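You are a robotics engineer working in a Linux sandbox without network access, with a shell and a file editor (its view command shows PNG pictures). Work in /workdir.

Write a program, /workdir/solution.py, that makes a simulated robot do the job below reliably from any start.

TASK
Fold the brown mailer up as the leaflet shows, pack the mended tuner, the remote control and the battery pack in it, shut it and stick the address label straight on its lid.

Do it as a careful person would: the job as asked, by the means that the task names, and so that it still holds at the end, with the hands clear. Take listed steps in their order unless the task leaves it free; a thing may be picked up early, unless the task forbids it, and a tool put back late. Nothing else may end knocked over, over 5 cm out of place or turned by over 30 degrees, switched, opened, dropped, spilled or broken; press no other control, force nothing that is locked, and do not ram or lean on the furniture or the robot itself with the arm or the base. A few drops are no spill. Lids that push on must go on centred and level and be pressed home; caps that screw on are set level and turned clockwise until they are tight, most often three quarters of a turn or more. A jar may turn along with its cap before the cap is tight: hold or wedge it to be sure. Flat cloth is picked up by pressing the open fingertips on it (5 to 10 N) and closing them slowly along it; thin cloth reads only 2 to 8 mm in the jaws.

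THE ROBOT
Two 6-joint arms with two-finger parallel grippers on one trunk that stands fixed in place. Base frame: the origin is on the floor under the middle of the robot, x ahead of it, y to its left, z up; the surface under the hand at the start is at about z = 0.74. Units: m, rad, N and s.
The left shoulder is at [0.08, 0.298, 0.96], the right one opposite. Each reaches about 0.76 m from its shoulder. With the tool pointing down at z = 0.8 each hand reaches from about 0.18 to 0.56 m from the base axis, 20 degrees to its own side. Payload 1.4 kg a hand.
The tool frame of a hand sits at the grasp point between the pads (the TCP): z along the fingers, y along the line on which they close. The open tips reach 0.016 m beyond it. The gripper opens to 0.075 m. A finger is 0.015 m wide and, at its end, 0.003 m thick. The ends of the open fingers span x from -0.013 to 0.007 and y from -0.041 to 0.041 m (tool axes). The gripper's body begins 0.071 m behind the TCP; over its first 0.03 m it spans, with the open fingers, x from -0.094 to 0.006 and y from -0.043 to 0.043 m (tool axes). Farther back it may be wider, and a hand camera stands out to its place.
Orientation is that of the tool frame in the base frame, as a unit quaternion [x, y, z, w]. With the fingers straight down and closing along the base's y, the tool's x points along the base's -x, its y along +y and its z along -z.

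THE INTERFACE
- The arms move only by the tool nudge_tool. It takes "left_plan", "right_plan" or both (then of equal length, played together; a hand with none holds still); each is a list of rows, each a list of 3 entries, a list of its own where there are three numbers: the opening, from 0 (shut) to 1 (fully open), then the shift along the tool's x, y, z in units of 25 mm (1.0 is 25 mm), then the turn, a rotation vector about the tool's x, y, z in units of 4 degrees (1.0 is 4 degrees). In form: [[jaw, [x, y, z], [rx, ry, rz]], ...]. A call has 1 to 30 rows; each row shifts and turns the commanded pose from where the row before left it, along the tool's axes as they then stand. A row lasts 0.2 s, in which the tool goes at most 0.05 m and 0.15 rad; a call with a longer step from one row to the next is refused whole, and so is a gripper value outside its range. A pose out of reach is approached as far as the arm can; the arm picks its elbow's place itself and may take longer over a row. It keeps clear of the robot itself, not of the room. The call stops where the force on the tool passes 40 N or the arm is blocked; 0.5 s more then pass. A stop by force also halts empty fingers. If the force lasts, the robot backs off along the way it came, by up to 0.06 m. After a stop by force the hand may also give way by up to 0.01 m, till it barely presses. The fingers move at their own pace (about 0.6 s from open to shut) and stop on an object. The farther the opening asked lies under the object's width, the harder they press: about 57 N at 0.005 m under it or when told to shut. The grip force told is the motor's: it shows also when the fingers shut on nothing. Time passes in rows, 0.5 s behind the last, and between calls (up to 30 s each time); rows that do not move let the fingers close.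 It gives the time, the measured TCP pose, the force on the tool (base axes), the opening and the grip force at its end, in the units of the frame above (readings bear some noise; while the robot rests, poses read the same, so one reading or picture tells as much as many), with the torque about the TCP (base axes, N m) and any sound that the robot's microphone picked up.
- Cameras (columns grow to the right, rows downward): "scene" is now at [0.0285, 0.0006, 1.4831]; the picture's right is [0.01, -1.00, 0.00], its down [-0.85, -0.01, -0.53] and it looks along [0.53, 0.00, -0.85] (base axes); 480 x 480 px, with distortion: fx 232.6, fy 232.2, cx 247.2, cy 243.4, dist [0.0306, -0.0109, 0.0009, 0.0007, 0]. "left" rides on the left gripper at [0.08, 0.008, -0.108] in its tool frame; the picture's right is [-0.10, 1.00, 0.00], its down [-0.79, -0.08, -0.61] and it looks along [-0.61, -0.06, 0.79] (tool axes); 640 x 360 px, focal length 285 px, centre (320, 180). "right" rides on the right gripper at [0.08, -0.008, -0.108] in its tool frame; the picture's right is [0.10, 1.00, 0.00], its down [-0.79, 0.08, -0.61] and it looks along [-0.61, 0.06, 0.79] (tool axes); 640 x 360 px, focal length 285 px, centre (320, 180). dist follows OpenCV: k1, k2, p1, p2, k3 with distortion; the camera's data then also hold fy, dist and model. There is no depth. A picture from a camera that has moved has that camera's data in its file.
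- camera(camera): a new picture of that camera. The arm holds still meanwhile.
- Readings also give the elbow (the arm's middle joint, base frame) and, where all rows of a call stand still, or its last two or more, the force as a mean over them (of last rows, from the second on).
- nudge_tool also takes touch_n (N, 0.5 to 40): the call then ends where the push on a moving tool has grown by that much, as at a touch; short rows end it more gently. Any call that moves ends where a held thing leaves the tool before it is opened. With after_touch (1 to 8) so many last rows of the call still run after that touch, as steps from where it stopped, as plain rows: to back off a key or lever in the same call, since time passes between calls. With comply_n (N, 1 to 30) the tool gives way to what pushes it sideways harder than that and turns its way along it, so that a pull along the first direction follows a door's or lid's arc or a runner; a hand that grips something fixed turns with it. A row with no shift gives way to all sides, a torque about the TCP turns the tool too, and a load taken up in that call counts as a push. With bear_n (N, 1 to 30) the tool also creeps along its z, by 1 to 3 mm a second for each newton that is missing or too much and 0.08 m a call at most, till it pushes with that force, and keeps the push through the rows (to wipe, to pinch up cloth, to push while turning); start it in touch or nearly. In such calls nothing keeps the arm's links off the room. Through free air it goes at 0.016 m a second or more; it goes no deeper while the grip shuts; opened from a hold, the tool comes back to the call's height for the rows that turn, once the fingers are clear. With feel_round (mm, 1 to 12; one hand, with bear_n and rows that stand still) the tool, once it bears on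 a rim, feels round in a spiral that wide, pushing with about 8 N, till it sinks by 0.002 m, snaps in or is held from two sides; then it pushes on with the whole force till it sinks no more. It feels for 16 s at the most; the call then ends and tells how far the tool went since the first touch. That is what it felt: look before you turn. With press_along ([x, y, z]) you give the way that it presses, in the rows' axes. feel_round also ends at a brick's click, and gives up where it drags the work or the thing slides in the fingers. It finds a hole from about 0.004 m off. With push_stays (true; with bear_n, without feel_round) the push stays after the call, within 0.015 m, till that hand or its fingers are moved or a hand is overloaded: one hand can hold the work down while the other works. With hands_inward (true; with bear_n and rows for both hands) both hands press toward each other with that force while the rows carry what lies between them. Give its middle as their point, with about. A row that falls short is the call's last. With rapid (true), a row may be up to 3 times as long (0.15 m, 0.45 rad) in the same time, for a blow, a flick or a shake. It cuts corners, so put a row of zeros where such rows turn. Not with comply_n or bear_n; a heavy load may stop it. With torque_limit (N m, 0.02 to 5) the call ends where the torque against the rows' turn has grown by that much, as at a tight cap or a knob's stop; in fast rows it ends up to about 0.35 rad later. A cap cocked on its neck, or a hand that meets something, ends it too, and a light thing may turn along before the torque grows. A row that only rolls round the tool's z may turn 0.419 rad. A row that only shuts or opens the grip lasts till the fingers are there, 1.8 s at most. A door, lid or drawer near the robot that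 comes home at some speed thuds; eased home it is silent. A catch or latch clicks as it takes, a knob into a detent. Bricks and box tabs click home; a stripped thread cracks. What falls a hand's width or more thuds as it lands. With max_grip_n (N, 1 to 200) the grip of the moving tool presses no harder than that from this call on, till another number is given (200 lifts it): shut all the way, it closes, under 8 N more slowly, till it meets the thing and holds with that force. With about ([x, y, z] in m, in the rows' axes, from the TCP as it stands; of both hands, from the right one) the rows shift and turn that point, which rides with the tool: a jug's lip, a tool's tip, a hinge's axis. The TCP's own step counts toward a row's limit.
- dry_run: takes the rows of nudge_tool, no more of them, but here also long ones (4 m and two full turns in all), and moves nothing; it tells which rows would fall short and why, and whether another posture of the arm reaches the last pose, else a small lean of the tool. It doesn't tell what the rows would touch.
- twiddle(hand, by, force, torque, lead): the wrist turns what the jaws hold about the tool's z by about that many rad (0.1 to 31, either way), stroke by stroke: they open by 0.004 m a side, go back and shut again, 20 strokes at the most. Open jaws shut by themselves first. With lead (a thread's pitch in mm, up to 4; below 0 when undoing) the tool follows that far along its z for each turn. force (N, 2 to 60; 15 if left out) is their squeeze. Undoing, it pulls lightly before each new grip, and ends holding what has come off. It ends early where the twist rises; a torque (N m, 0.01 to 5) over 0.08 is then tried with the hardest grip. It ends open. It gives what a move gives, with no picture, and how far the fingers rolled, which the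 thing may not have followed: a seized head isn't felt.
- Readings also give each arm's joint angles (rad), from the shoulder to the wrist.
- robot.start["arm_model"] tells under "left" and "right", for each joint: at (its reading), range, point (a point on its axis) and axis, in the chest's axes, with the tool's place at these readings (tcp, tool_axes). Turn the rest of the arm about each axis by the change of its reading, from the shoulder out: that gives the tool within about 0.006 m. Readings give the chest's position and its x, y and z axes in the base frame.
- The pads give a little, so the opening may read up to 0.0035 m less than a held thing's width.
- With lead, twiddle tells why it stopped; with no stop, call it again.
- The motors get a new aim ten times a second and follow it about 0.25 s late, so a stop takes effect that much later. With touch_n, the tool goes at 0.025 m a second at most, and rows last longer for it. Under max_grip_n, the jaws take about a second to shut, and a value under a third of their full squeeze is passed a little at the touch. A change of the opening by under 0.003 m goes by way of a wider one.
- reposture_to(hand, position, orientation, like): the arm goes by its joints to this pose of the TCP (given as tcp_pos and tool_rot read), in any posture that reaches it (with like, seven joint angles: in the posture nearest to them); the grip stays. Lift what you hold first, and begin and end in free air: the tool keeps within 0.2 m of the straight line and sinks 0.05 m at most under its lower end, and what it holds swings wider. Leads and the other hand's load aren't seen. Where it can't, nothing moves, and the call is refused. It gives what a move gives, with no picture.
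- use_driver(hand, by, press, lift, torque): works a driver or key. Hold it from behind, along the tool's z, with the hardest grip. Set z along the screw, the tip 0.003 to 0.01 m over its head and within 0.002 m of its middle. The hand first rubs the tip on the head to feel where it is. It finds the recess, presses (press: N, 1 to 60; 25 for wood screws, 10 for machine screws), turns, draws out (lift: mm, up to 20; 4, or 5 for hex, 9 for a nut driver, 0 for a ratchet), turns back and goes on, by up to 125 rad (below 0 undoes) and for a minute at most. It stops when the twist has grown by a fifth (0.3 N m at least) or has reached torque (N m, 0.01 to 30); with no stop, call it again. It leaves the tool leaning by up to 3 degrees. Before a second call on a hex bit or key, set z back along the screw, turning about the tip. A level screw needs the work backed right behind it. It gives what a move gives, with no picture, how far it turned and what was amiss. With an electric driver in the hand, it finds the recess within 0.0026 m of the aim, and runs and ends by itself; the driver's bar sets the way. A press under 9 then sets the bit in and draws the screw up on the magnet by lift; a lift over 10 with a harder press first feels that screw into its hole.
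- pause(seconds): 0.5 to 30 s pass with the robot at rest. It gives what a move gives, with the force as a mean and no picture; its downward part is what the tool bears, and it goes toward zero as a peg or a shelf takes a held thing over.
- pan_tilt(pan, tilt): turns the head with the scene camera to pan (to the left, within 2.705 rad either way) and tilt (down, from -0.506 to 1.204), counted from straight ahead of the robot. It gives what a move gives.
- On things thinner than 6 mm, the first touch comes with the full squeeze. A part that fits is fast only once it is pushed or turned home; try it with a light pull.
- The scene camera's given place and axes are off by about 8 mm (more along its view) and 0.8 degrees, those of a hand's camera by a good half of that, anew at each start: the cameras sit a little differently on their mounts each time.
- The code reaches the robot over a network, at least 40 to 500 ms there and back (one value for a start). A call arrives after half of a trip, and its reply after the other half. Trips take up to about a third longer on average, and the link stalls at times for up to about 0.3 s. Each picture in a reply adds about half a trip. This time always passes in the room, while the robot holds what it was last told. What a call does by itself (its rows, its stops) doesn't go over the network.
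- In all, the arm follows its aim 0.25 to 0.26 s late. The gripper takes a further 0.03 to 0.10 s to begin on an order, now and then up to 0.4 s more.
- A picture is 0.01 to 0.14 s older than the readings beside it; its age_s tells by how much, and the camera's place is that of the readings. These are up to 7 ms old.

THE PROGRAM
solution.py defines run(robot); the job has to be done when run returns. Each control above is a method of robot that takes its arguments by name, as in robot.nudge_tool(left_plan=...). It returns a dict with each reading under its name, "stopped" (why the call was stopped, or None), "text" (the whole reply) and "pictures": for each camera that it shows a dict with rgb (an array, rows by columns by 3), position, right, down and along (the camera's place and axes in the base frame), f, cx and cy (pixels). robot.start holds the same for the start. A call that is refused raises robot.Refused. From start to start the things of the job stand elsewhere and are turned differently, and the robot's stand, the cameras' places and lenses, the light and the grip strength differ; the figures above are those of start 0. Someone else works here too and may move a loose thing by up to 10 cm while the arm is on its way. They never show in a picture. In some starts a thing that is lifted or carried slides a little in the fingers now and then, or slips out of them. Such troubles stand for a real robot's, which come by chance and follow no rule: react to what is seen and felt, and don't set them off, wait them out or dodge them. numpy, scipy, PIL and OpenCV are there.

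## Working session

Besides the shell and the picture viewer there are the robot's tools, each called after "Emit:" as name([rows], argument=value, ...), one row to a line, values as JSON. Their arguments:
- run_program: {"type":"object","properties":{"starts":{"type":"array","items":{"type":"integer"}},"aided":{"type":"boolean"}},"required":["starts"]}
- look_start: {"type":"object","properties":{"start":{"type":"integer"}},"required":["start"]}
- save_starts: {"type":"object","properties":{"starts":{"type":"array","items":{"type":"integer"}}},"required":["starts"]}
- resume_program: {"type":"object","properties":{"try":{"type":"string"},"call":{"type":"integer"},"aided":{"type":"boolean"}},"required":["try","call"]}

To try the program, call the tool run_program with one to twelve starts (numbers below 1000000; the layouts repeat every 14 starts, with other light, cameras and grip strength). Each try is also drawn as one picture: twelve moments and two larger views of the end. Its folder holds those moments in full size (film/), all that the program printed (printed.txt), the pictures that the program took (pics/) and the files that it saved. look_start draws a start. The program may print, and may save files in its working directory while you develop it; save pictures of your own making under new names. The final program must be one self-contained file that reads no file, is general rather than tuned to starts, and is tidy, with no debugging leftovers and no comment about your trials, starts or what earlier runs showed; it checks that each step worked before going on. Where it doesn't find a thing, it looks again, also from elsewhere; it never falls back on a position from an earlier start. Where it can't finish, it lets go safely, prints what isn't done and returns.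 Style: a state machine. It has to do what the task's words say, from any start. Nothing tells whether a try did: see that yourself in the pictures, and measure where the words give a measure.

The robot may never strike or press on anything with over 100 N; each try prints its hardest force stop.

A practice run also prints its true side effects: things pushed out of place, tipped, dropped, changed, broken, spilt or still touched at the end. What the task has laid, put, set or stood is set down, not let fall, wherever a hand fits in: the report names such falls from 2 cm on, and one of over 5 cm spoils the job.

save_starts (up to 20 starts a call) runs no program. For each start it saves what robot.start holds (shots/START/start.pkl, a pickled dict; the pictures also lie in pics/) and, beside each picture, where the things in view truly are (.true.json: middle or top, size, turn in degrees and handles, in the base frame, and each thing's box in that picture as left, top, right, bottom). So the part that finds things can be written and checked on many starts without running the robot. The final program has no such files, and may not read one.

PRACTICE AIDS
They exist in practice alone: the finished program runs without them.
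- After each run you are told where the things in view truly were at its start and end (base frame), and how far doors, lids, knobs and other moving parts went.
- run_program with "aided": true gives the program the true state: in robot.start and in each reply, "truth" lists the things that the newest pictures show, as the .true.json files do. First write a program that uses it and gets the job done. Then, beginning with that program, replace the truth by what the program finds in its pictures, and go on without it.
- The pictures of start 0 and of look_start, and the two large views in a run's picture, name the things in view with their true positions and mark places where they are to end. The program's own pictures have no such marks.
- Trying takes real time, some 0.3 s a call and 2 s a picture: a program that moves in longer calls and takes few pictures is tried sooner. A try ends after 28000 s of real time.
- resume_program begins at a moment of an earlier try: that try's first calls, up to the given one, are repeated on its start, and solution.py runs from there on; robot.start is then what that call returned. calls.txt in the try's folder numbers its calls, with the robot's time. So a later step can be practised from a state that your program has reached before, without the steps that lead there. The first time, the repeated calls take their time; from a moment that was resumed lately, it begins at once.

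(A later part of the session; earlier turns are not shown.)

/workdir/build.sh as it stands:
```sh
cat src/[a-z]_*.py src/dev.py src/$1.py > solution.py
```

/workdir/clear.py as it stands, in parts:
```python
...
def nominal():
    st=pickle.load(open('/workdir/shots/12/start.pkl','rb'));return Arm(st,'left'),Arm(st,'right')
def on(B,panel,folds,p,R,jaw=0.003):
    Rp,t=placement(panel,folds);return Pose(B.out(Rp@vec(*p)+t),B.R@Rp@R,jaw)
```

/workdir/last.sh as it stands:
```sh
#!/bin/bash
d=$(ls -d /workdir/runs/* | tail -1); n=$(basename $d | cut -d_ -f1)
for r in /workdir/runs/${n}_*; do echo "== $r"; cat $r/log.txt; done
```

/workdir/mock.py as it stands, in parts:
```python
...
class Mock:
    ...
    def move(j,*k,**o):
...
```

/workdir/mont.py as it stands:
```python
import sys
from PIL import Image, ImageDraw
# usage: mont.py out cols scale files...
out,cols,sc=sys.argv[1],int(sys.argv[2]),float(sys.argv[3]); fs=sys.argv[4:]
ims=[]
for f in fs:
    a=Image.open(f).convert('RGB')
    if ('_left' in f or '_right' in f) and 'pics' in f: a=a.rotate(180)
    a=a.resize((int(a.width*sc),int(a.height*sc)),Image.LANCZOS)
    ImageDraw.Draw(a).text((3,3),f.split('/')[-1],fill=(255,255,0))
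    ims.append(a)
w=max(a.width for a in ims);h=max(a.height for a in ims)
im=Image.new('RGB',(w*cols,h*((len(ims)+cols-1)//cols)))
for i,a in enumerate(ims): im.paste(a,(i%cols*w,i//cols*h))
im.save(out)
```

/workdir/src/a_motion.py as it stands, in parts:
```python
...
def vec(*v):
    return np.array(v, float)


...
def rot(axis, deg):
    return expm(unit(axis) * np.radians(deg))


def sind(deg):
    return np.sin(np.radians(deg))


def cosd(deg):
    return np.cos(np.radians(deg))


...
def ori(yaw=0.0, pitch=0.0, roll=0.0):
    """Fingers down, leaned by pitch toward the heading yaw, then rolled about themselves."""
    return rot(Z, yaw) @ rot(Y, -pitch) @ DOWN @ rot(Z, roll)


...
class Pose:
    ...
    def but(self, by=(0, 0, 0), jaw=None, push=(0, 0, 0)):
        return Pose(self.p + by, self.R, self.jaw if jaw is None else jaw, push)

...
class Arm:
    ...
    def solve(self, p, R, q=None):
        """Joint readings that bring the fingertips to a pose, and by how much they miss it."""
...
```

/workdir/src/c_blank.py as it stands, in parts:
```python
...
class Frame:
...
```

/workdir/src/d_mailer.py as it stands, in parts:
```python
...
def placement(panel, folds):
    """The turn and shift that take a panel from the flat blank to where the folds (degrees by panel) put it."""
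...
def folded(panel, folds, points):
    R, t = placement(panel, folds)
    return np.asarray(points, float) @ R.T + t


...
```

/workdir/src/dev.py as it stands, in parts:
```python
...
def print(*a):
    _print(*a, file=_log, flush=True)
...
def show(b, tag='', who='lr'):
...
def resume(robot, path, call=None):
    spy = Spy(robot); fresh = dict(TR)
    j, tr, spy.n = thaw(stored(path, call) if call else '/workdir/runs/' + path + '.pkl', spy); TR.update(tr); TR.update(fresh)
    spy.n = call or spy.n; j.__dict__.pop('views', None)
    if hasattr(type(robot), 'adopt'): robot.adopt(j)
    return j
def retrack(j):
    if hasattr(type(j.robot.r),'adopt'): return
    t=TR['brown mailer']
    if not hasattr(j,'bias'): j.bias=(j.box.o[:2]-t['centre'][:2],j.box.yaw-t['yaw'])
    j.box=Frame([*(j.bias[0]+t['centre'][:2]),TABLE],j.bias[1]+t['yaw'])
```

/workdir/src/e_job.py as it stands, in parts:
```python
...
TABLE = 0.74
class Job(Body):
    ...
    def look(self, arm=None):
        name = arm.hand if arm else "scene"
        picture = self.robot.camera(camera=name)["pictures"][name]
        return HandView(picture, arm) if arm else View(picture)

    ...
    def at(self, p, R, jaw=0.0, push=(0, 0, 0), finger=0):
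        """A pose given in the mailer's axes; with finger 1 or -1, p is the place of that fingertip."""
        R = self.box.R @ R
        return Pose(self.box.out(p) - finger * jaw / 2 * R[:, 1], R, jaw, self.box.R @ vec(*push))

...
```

View /workdir/v/a.png

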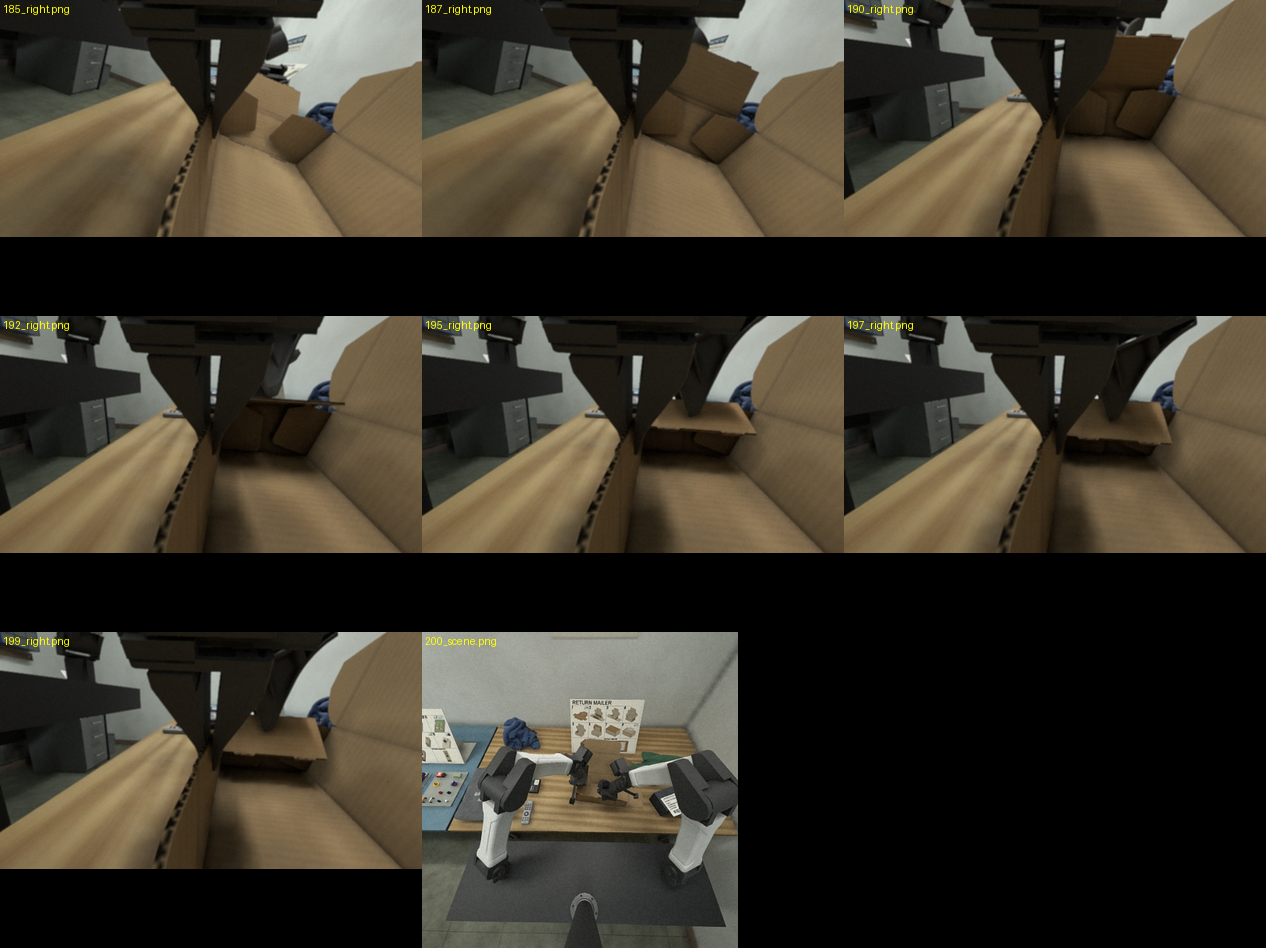

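```bash
cd /workdir
cat > /tmp/t.py <<'EOF'
import sys;sys.path.insert(0,'/workdir')
from clear import *
L,R=nominal()
def wing(B,A,th,lid,ph,al):
    s=A.side;out=-0.014
    return on(B,('wing',s),{'back':th,'lid':lid,('wing',s):ph},(0.192+out*sind(al),s*(0.134+out*cosd(al)),0.0015),ori(-s*(90+al),90,-s*90))
for x in (0.40,0.46,0.52):
  for al in (30,10):
    B=Frame([x,0,TABLE],0);print('x',x,'al',al);L.q_goal=vec(0,1,1,1.3,0.5,-1.4)
    s=''
    for th,lid,ph in ((100,5,0),(120,8,0),(135,8,-5),(145,8,-15),(155,5,-25),(165,3,-35),(172,0,-40)):
        P=wing(B,L,th,lid,ph,al);q,m=L.solve(P.p,P.R);L.q_goal=q;s+=f' {th}:{np.degrees(q[3:]).round().astype(int)}'+(f'M{m*1000:.0f}' if m>0.002 else '')
    print(s)
EOF
python3 /tmp/t.py
```

```text
x 0.4 al 30
 100:[ 12  32 -77] 120:[-35  36 -78] 135:[-61  39 -87] 145:[ -60   43 -103] 155:[ -61   50 -112]M3 165:[ -73   66 -112]M13 172:[ -77   75 -112]M17
x 0.4 al 10
 100:[  8  10 -83] 120:[-37  11 -84] 135:[ -34   12 -109] 145:[ -47   20 -112]M12 155:[ -56   32 -112]M24 165:[ -59   48 -112]M33 172:[ -58   58 -112]M37
x 0.46 al 30
 100:[ 20  32 -79] 120:[-27  35 -80] 135:[-49  37 -90] 145:[ -47   40 -106] 155:[ -51   49 -112]M7 165:[ -62   63 -112]M19 172:[ -65   71 -112]M24
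x 0.46 al 10
 100:[ 17  10 -84] 120:[-27  11 -85] 135:[ -23   12 -110] 145:[ -37   19 -112]M13 155:[ -47   29 -112]M26 165:[ -52   43 -112]M38 172:[ -52   53 -112]M42
x 0.52 al 30
 100:[ 30  32 -80] 120:[-18  34 -81] 135:[-38  36 -91] 145:[ -36   39 -108] 155:[ -43   47 -112]M9 165:[ -53   59 -112]M23 172:[ -57   67 -112]M29
x 0.52 al 10
 100:[ 28  10 -85] 120:[-17  11 -85] 135:[ -12   12 -111] 145:[ -28   19 -112]M14 155:[ -38   27 -112]M28 165:[ -45   40 -112]M41 172:[ -47   48 -112]M46
```

```bash
cd /workdir && cat > src/exp27.py <<'EOF'
def side(s,lean,pitch): return rot(X,-s*lean)@ori(0,pitch)
def wing(j,A,th,lid,ph,al,jaw=0.0,push=(0,0,0),out=0.0,extra=(0,0,0)):
    s=A.side;out-=0.014
    P=j.on(('wing',s),{'back':th,'lid':lid,('wing',s):ph},(0.192+out*sind(al),s*(0.134+out*cosd(al)),0.0015),ori(-s*(90+al),90,-s*90),jaw,push)
    P.push=P.push+j.box.R@vec(*extra);return P
def run(robot):
    j=resume(robot,'037_start12',74)
    L,R=j.left,j.right;retrack(j)
    j.move({L:L.goal.but(push=(-0.5,0,-3.5)),R:wing(j,R,136,0,0,30)})
    j.move({R:R.goal.but(jaw=0.04)},rest=4,max_grip_n=200)
    def behind(th,load=1.0,off=0.0):
        f={'back':th}
        return j.at(folded('back',f,(0.064+0.105,-0.06,-0.005-off)),side(-1,55,0),0,load*vec(0,0,-2.5))
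    j.move({R:R.goal.but(-0.05*R.goal.R[:,2])},{R:behind(136,0,0.04).but((0,-0.12,0))},{R:behind(136,0,0.02)},{R:behind(136,0,0.002)});show(j,'on top')
    j.move({L:wing(j,L,136,0,0,30),R:behind(138,1.3)})
    j.move({L:L.goal.but(jaw=0.04)},rest=4,max_grip_n=200)
    j.move({L:L.goal.but(-0.07*L.goal.R[:,2])});show(j,'left off');retrack(j)
    for th in (150,160,170,176):
        j.move({R:behind(th)},speed=0.05);show(j,f'{th}','r')
    j.look(L)
    j.move(*[{R:behind(th,l)} for th,l in ((160,0.8),(140,0.6),(120,0.3),(100,0),(85,0))],speed=0.06);show(j,'up','r')
    j.move({R:behind(85,0,0.015)},{R:behind(85,0,0.015).but((0,-0.12,0))});j.look();show(j,'off','');j.look(L)
EOF
bash build.sh exp27; python3 mock.py 12
```

```text
time 30 calls 13
#89 30s off <- miss right 0.0028 [-0.0973  1.3598  0.42    1.3926  0.545
```

Emit:
resume_program(try="037_start12", call=74, aided=true)

```text
start 12: the program ran to its end; ended at 181 s after 16 calls; force stops 0; side effects: none; picture: runs/045_start12/film.png
truly, at the start (base frame, m): brown mailer middle [0.362, -0.005, 0.741], turned -93.0 degrees; mended tuner middle [0.496, 0.295, 0.749], turned -1.0 degrees; brown mailer inside top [0.366, -0.006, 0.743], turned -93.0 degrees; remote control middle [0.332, 0.303, 0.748], turned -89.0 degrees; battery pack middle [0.663, 0.245, 0.748], turned -66.0 degrees; address label middle [0.358, -0.433, 0.815], turned -68.0 degrees; brown mailer left inner wall middle [0.374, 0.213, 0.741], turned to 0.0 degrees (shut 90.0, open 0.0); brown mailer left wall top middle [0.372, 0.174, 0.741], turned to 0.0 degrees (shut 90.0, open 0.0); brown mailer right outer wall middle [0.354, -0.145, 0.741], turned to 0.0 degrees (shut 90.0, open 0.0); brown mailer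 right front ear middle [0.256, -0.129, 0.741], turned to -0.0 degrees (shut 90.0, open 0.0); brown mailer left outer wall middle [0.37, 0.134, 0.741], turned to 0.0 degrees (shut 90.0, open 0.0); brown mailer right wall top middle [0.352, -0.185, 0.741], turned to 0.0 degrees (shut 90.0, open 0.0); brown mailer front wall middle [0.262, 0.0, 0.741], turned to 0.0 degrees (shut 90.0, open 0.0); brown mailer left front ear middle [0.27, 0.129, 0.741], turned to -0.0 degrees (shut 90.0, open 0.0); brown mailer right inner wall middle [0.35, -0.224, 0.741], turned to 0.0 degrees (shut 90.0, open 0.0); brown mailer right back ear middle [0.454, -0.14, 0.741], turned to 0.0 degrees (shut 90.0, open 0.0)
truly, at the end (base frame, m): brown mailer middle [0.382, -0.015, 0.741], turned -113.0 degrees; mended tuner middle [0.496, 0.295, 0.749], turned -1.0 degrees; brown mailer inside top [0.386, -0.017, 0.743], turned -113.0 degrees; remote control middle [0.332, 0.303, 0.748], turned -89.0 degrees; battery pack middle [0.663, 0.245, 0.748], turned -66.0 degrees; address label middle [0.358, -0.433, 0.815], turned -68.0 degrees; brown mailer right lid wing middle [0.417, -0.159, 0.875], turned to -1.1 degrees (shut 90.0, open 0.0); brown mailer left wall top middle [0.452, 0.151, 0.742], turned to 0.0 degrees (shut 90.0, open 0.0); brown mailer left inner wall middle [0.467, 0.187, 0.742], turned to 0.0 degrees (shut 90.0, open 0.0); brown mailer left outer wall middle [0.436, 0.114, 0.742], turned to 0.0 degrees (shut 90.0, open 0.0); brown mailer left front ear middle [0.34, 0.142, 0.742], turned to 0.9 degrees (shut 90.0, open 0.0); brown mailer right back ear middle [0.4, -0.162, 0.776], turned to -4.7 degrees (shut 90.0, open 0.0); brown mailer left lid wing middle [0.504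, 0.063, 0.876], turned to 10.1 degrees (shut 90.0, open 0.0); brown mailer left back ear middle [0.499, 0.075, 0.776], turned to -5.0 degrees (shut 90.0, open 0.0); brown mailer lid middle [0.463, -0.049, 0.875], turned to 0.9 degrees (shut 90.0, open 0.0); brown mailer back wall middle [0.447, -0.042, 0.778], turned to 79.7 degrees (shut 90.0, open 0.0)
truly, parts that move: brown mailer left inner wall turns from 90 (shut) to 0 (open) degrees: 0 at the start, 0 to 0 on the way, 0 at the end; brown mailer left wall top turns from 90 (shut) to 0 (open) degrees: 0 at the start, 0 to 0 on the way, 0 at the end; brown mailer right outer wall turns from 90 (shut) to 0 (open) degrees: 0 at the start, -0.3 to 0.2 on the way, 0.2 at the end; brown mailer right front ear turns from 90 (shut) to 0 (open) degrees: -0 at the start, -0 to -0 on the way, 0 at the end; brown mailer left outer wall turns from 90 (shut) to 0 (open) degrees: 0 at the start, 0 to 2.8 on the way, 0 at the end; brown mailer right wall top turns from 90 (shut) to 0 (open) degrees: 0 at the start, 0 to 0 on the way, -0 at the end; brown mailer front wall turns from 90 (shut) to 0 (open) degrees: 0 at the start, 0 to 0 on the way, 0 at the end; brown mailer left front ear turns from 90 (shut) to 0 (open) degrees: -0 at the start, -0 to 1.2 on the way, 0.9 at the end
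```

```bash
cd /workdir && bash last.sh; python3 mont.py v/a.png 3 0.66 $(ls runs/045_start12/pics/*.png)
```

```text
== /workdir/runs/045_start12
#78 164s on top: box(459,-17,741) y-2 t0 B=138 Lid=3 lfe=1 lbe=-5 rbe=-5 lw=1 rw=-1 | l(-28,130,77)e(-4,4,-10)r(1,1,1)F(1,1,5) r(-7,-62,76)e(-1,-2,-5)r(0,1,-0)F(5,-1,-2)
#81 168s left off: box(431,-26,741) y-10 t0 B=124 Lid=1 lfe=1 rbe=-1 lw=10 rw=-1 | l(-51,183,105)e(-2,0,-5)r(0,1,0)F(2,-1,-2) r(-7,-66,65)e(3,-6,-11)r(-2,-0,-1)F(4,0,0)
#82 170s 150: box(399,-21,741) y-18 t0 B=135 Lid=1 rbe=-1 lw=10 rw=-1 | r(-20,-62,56)e(4,-2,-3)r(-1,-1,-1)F(5,0,-0)
#83 171s 160: box(399,-21,741) y-18 t0 B=138 Lid=1 rbe=-4 lw=10 rw=-1 | r(-22,-59,51)e(10,1,8)r(2,-1,-1)F(1,-2,8)
#84 172s 170: box(398,-20,741) y-18 t0 B=142 Lid=1 rbe=-9 lw=10 rw=-1 | r(-26,-55,47)e(12,5,21)r(4,-2,0)F(2,-4,13)
#85 174s 176: box(398,-19,741) y-18 t0 B=144 Lid=1 rbe=-16 lw=10 rw=-1 | r(-28,-52,44)e(12,8,29)r(6,-1,1)F(1,-5,14)
#87 178s up: box(382,-15,741) y-23 t0 B=82 Lid=1 T=-1 lfe=1 rbe=-5 lw=10 rw=-1 | r(81,-60,102)e(1,-0,-4)r(-1,0,-0)F(-6,1,1)
#89 180s off: box(382,-15,741) y-23 t0 B=80 Lid=1 lfe=1 lbe=-5 rbe=-5 lw=10 rw=-1 | 
```

View /workdir/v/a.png

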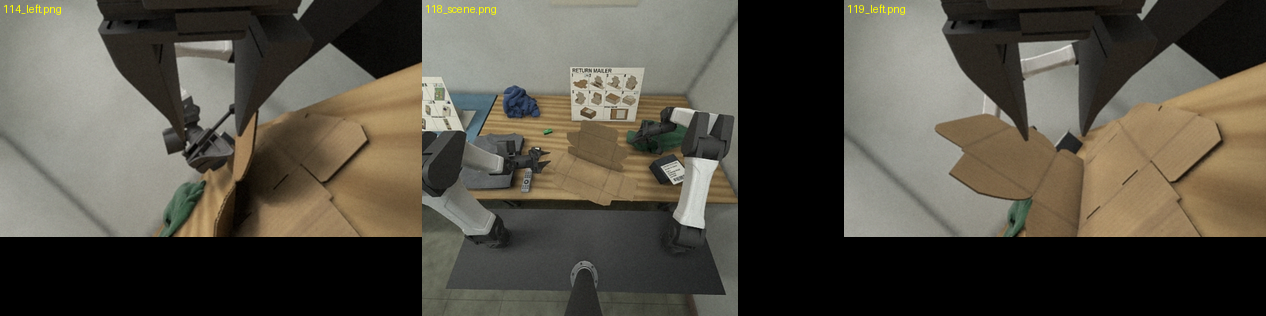

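```bash
cd /workdir
cat > src/exp26.py <<'EOF'
def side(s,lean,pitch): return rot(X,-s*lean)@ori(0,pitch)
def run(robot):
    j=resume(robot,'044_start12',136)
    L,R=j.left,j.right;retrack(j)
    def hold(down,tip=0,roll=0,wall=90):
        T=rot(X,roll)@rot(Y,tip);h=vec(0.064,-0.103,0);W=rot(Y,wall-90)
        return j.at(h+T@(vec(-0.064,-0.036,0)+W@vec(0,0,0.049)-h),T@W@ori(90,38),0,(0,0,-down))
    def behind(th,v): return j.at(folded('back',{'back':th},(0.064+0.05,v,-0.007)),side(1,75,0))
    j.move({L:behind(55,0.17)},{L:behind(55,0.09)});j.move({L:behind(95,0.09)},speed=0.04);show(j,'nudged')
    j.move({L:behind(65,0.09)},speed=0.03);j.move({L:behind(65,0.18)},{L:j.at((-0.02,0.272,0.03),side(1,50,20))});retrack(j)
    j.move({R:hold(1,14,4,72),L:j.at((-0.02,0.272,0.009),side(1,50,20))},speed=0.05);show(j,'lifted')
    j.move({L:j.at((-0.02,0.225,0.011),side(1,50,20))},speed=0.05)
    def roll(al,be,a,b,push=(0,-2,-2)):
        f={('outer',1):al,('top',1):min(be,100),('inner',1):max(be-100,0)}
        Lp=folded(('inner',1),f,(-0.015,0.1833+b,-0.0015));Tp=folded(('outer',1),f,(-0.015,0.1766-a,0))
        d=Tp-Lp;lean=np.degrees(np.arctan2(-d[2],d[1]))
        return j.at((Lp+Tp)/2,side(1,lean,22),np.linalg.norm(d),push)
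    def single(al,lean,r):
        f={('outer',1):al}
        return j.at(folded(('outer',1),f,(-0.02,0.103+r,-0.004)),side(1,lean,22),0,0.14/r*placement(('outer',1),f)[0][:,2])
    j.move({R:hold(10,wall=72),L:single(16,55,0.115)},speed=0.05);retrack(j)
    j.move({R:hold(10,wall=72),L:single(32,62,0.09)},{L:single(50,68,0.065)},{L:single(66,70,0.056)},speed=0.05);show(j,'66')
    j.move({L:roll(70,65,0.02,0.042)},speed=0.04);show(j,'70,65')
    j.move({R:hold(10)},speed=0.05);retrack(j)
    for k in ((70,105,0.02,0.045),(80,102,0.02,0.045),(90,95,0.022,0.045),(90,120,0.026,0.048),(90,150,0.035,0.048),(90,180,0.045,0.045)):
        j.move({L:roll(*k)},speed=0.04,max_grip_n=40);show(j,f'{k[:2]} w{L.width}');j.look(R)
EOF
bash build.sh exp26; python3 mock.py 12
```

```text
time 37 calls 16
#138 6s nudged <- miss left 0.003 [0.1158 1.409  0.8504 0.5469 0.3056 0.443
#141 13s lifted <- miss left 0.0146 [-0.2511  0.7037  2.0297  0.2122  0.6939
```

Emit:
resume_program(try="044_start12", call=136, aided=true)

```text
start 12: the program ran to its end; ended at 334 s after 22 calls; force stops 0; side effects: parcel front is still touched; parcel left side is still touched; parcel left inner is still touched; picture: runs/046_start12/film.png
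truly, at the start (base frame, m): brown mailer middle [0.362, -0.005, 0.741], turned -93.0 degrees; mended tuner middle [0.496, 0.295, 0.749], turned -1.0 degrees; brown mailer inside top [0.366, -0.006, 0.743], turned -93.0 degrees; remote control middle [0.332, 0.303, 0.748], turned -89.0 degrees; battery pack middle [0.663, 0.245, 0.748], turned -66.0 degrees; address label middle [0.358, -0.433, 0.815], turned -68.0 degrees; brown mailer left inner wall middle [0.374, 0.213, 0.741], turned to 0.0 degrees (shut 90.0, open 0.0); brown mailer left wall top middle [0.372, 0.174, 0.741], turned to 0.0 degrees (shut 90.0, open 0.0); brown mailer right outer wall middle [0.354, -0.145, 0.741], turned to 0.0 degrees (shut 90.0, open 0.0); brown mailer right front ear middle [0.256, -0.129, 0.741], turned to -0.0 degrees (shut 90.0, open 0.0); brown mailer left outer wall middle [0.37, 0.134, 0.741], turned to 0.0 degrees (shut 90.0, open 0.0); brown mailer right wall top middle [0.352, -0.185, 0.741], turned to 0.0 degrees (shut 90.0, open 0.0); brown mailer front wall middle [0.262, 0.0, 0.741], turned to 0.0 degrees (shut 90.0, open 0.0); brown mailer left front ear middle [0.27, 0.129, 0.741], turned to -0.0 degrees (shut 90.0, open 0.0); brown mailer right inner wall middle [0.35, -0.224, 0.741], turned to 0.0 degrees (shut 90.0, open 0.0); brown mailer right back ear middle [0.454, -0.14, 0.741], turned to 0.0 degrees (shut 90.0, open 0.0)
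truly, at the end (base frame, m): brown mailer middle [0.446, -0.044, 0.741], turned -93.0 degrees; mended tuner middle [0.493, 0.295, 0.749], turned -2.0 degrees; brown mailer inside top [0.45, -0.044, 0.743], turned -93.0 degrees; remote control middle [0.332, 0.303, 0.748], turned -89.0 degrees; address label middle [0.358, -0.433, 0.815], turned -68.0 degrees; brown mailer left inner wall middle [0.451, 0.04, 0.786], turned to 114.4 degrees (shut 90.0, open 0.0); brown mailer left wall top middle [0.452, 0.056, 0.817], turned to 43.0 degrees (shut 90.0, open 0.0); brown mailer left front ear middle [0.417, 0.058, 0.777], turned to 90.0 degrees (shut 90.0, open 0.0); brown mailer left outer wall middle [0.452, 0.059, 0.778], turned to 90.3 degrees (shut 90.0, open 0.0); brown mailer front wall middle [0.382, -0.04, 0.778], turned to 89.8 degrees (shut 90.0, open 0.0); brown mailer left back ear middle [0.494, 0.053, 0.781], turned to 91.0 degrees (shut 90.0, open 0.0); brown mailer right front ear middle [0.374, -0.169, 0.777], turned to 0.0 degrees (shut 90.0, open 0.0); brown mailer right outer wall middle [0.438, -0.184, 0.742], turned to 0.2 degrees (shut 90.0, open 0.0); brown mailer back wall middle [0.517, -0.048, 0.778], turned to 79.3 degrees (shut 90.0, open 0.0); brown mailer left lid wing middle [0.539, 0.07, 0.876], turned to 1.0 degrees (shut 90.0, open 0.0); brown mailer lid middle [0.532, -0.049, 0.875], turned to 2.6 degrees (shut 90.0, open 0.0)
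truly, parts that move: brown mailer left inner wall turns from 90 (shut) to 0 (open) degrees: 0 at the start, 0 to 114.4 on the way, 114.4 at the end; brown mailer left wall top turns from 90 (shut) to 0 (open) degrees: 0 at the start, 0 to 64.4 on the way, 43 at the end; brown mailer right outer wall turns from 90 (shut) to 0 (open) degrees: 0 at the start, 0 to 2 on the way, 0.2 at the end; brown mailer right front ear turns from 90 (shut) to 0 (open) degrees: -0 at the start, -0 to -0 on the way, 0 at the end; brown mailer left outer wall turns from 90 (shut) to 0 (open) degrees: 0 at the start, 0 to 90.5 on the way, 90.3 at the end; brown mailer right wall top turns from 90 (shut) to 0 (open) degrees: 0 at the start, 0 to 0 on the way, -0 at the end; brown mailer front wall turns from 90 (shut) to 0 (open) degrees: 0 at the start, 0 to 90 on the way, 89.8 at the end; brown mailer left front ear turns from 90 (shut) to 0 (open) degrees: -0 at the start, -0 to 101.8 on the way, 90 at the end
```

```bash
cd /workdir && bash last.sh; python3 mont.py v/a.png 3 0.66 $(ls runs/046_start12/pics/*.png)
```

```text
== /workdir/runs/046_start12
   !! miss left 0.003 [0.1158 1.409  0.8504 0.5469 0.3056 0.4437]
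#138 303s nudged: box(438,-23,742) y0 t0 F=90 B=92 Lid=2 lfe=73 lbe=77 lw=1 | l(71,90,46)e(3,0,-6)r(1,-1,0)F(10,1,-4) r(-62,-34,51)e(4,2,2)r(0,0,0)F(-3,-1,10)
   !! miss left 0.0146 [-0.2511  0.7037  2.0297  0.2122  0.6939  0.0724]
#141 310s lifted: box(440,-34,757) y-1 t11 F=75 B=81 Lid=3 lfe=73 rbe=-9 ro=2 | l(-18,271,7)e(2,-1,-2)r(-0,-0,0)F(-2,-1,1) r(-63,-46,79)e(1,-4,-5)r(-1,0,-0)F(3,4,-0)
#144 317s 66: box(446,-44,742) y-3 t0 F=70 B=76 lfe=79 lbe=82 lo=65 lt=5 li=4 lw=1 | l(-20,128,57)e(-0,-3,7)r(-1,-1,-1)F(0,2,1) r(-80,-39,47)e(-1,-3,0)r(-1,-0,-1)F(-2,2,10)
#145 319s 70,65: box(446,-44,741) y-3 t0 F=70 B=76 lfe=91 lbe=91 lo=90 lt=8 li=6 lw=1 | l(-21,110,68)e(-6,0,-11)r(1,2,0)F(-0,2,-3) r(-80,-39,48)e(-0,-3,1)r(-1,-1,-1)F(-0,2,8)
#147 324s (70, 105) w0.0535: box(446,-44,741) y-3 t0 F=90 B=77 lfe=90 lbe=99 lo=90 lt=64 li=16 lw=1 | l(-18,95,70)e(-3,-5,5)r(-1,0,-1)F(-1,2,1) r(-64,-34,51)e(3,-3,2)r(-1,0,-0)F(-4,-1,14)
#149 325s (80, 102) w0.0535: box(446,-44,741) y-3 t0 F=90 B=77 Lid=3 lfe=90 lbe=99 lo=90 lt=64 li=28 lw=1 | l(-14,83,69)e(1,-6,4)r(-2,0,-0)F(-5,3,4) r(-64,-34,51)e(3,-3,2)r(-1,0,-0)F(-5,-1,14)
#151 327s (90, 95) w0.0581: box(446,-44,741) y-3 t0 F=90 B=78 Lid=3 lfe=90 lbe=99 lo=90 lt=61 li=36 lw=1 | l(-13,76,66)e(2,-2,2)r(-1,0,0)F(-5,5,4) r(-64,-35,50)e(3,-4,1)r(-1,1,-1)F(-3,-2,15)
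#153 330s (90, 120) w0.0517: box(446,-44,741) y-3 t0 F=90 B=78 Lid=3 lfe=90 lbe=94 lo=90 lt=52 li=74 lw=1 | l(-14,76,49)e(1,-3,-2)r(-0,-0,-0)F(-3,4,2) r(-64,-35,50)e(3,-3,1)r(-1,1,-1)F(-3,-0,15)
#155 333s (90, 150) w0.0367: box(446,-44,741) y-3 t0 F=90 B=79 Lid=3 lfe=90 lbe=92 lo=90 lt=43 li=106 lw=1 | l(-13,86,45)e(2,-1,8)r(-2,0,1)F(-6,8,7) r(-64,-35,50)e(3,-3,1)r(-1,1,-1)F(-3,-1,14)
#157 334s (90, 180) w0.0244: box(446,-44,741) y-3 t0 F=90 B=79 Lid=3 lfe=90 lbe=91 lo=90 lt=42 li=113 lw=1 | l(-15,89,45)e(-0,-10,16)r(-3,0,1)F(-0,1,8) r(-63,-34,51)e(4,-3,2)r(-1,0,-0)F(-4,-1,15)
```

```bash
cd /workdir && ls && cat build.sh last.sh && wc -l src/*.py
```

```text
build.sh
clear.py
last.sh
lib.py
mock.py
mont.py
pics
runs
shots
solution.py
src
start0
t_cal.py
t_cal2.py
t_cal3.py
t_cal4.py
t_dry.py
t_rect.py
t_scene.py
v
cat src/[a-z]_*.py src/dev.py src/$1.py > solution.py
#!/bin/bash
d=$(ls -d /workdir/runs/* | tail -1); n=$(basename $d | cut -d_ -f1)
for r in /workdir/runs/${n}_*; do echo "== $r"; cat $r/log.txt; done
  243 src/a_motion.py
   43 src/b_cam.py
  215 src/c_blank.py
   50 src/d_mailer.py
   85 src/dev.py
  106 src/e_job.py
   52 src/exp1.py
   29 src/exp10.py
   26 src/exp11.py
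   16 src/exp12.py
   15 src/exp13.py
   16 src/exp14.py
   15 src/exp15.py
   28 src/exp16.py
   20 src/exp17.py
   12 src/exp18.py
   21 src/exp19.py
   54 src/exp2.py
   26 src/exp20.py
   22 src/exp21.py
   18 src/exp22.py
   29 src/exp23.py
   14 src/exp24.py
   25 src/exp25.py
   26 src/exp26.py
   22 src/exp27.py
   23 src/exp3.py
   30 src/exp4.py
   37 src/exp5.py
   28 src/exp6.py
   13 src/exp7.py
   32 src/exp8.py
   12 src/exp9.py
   45 src/kin.py
 1448 total
```

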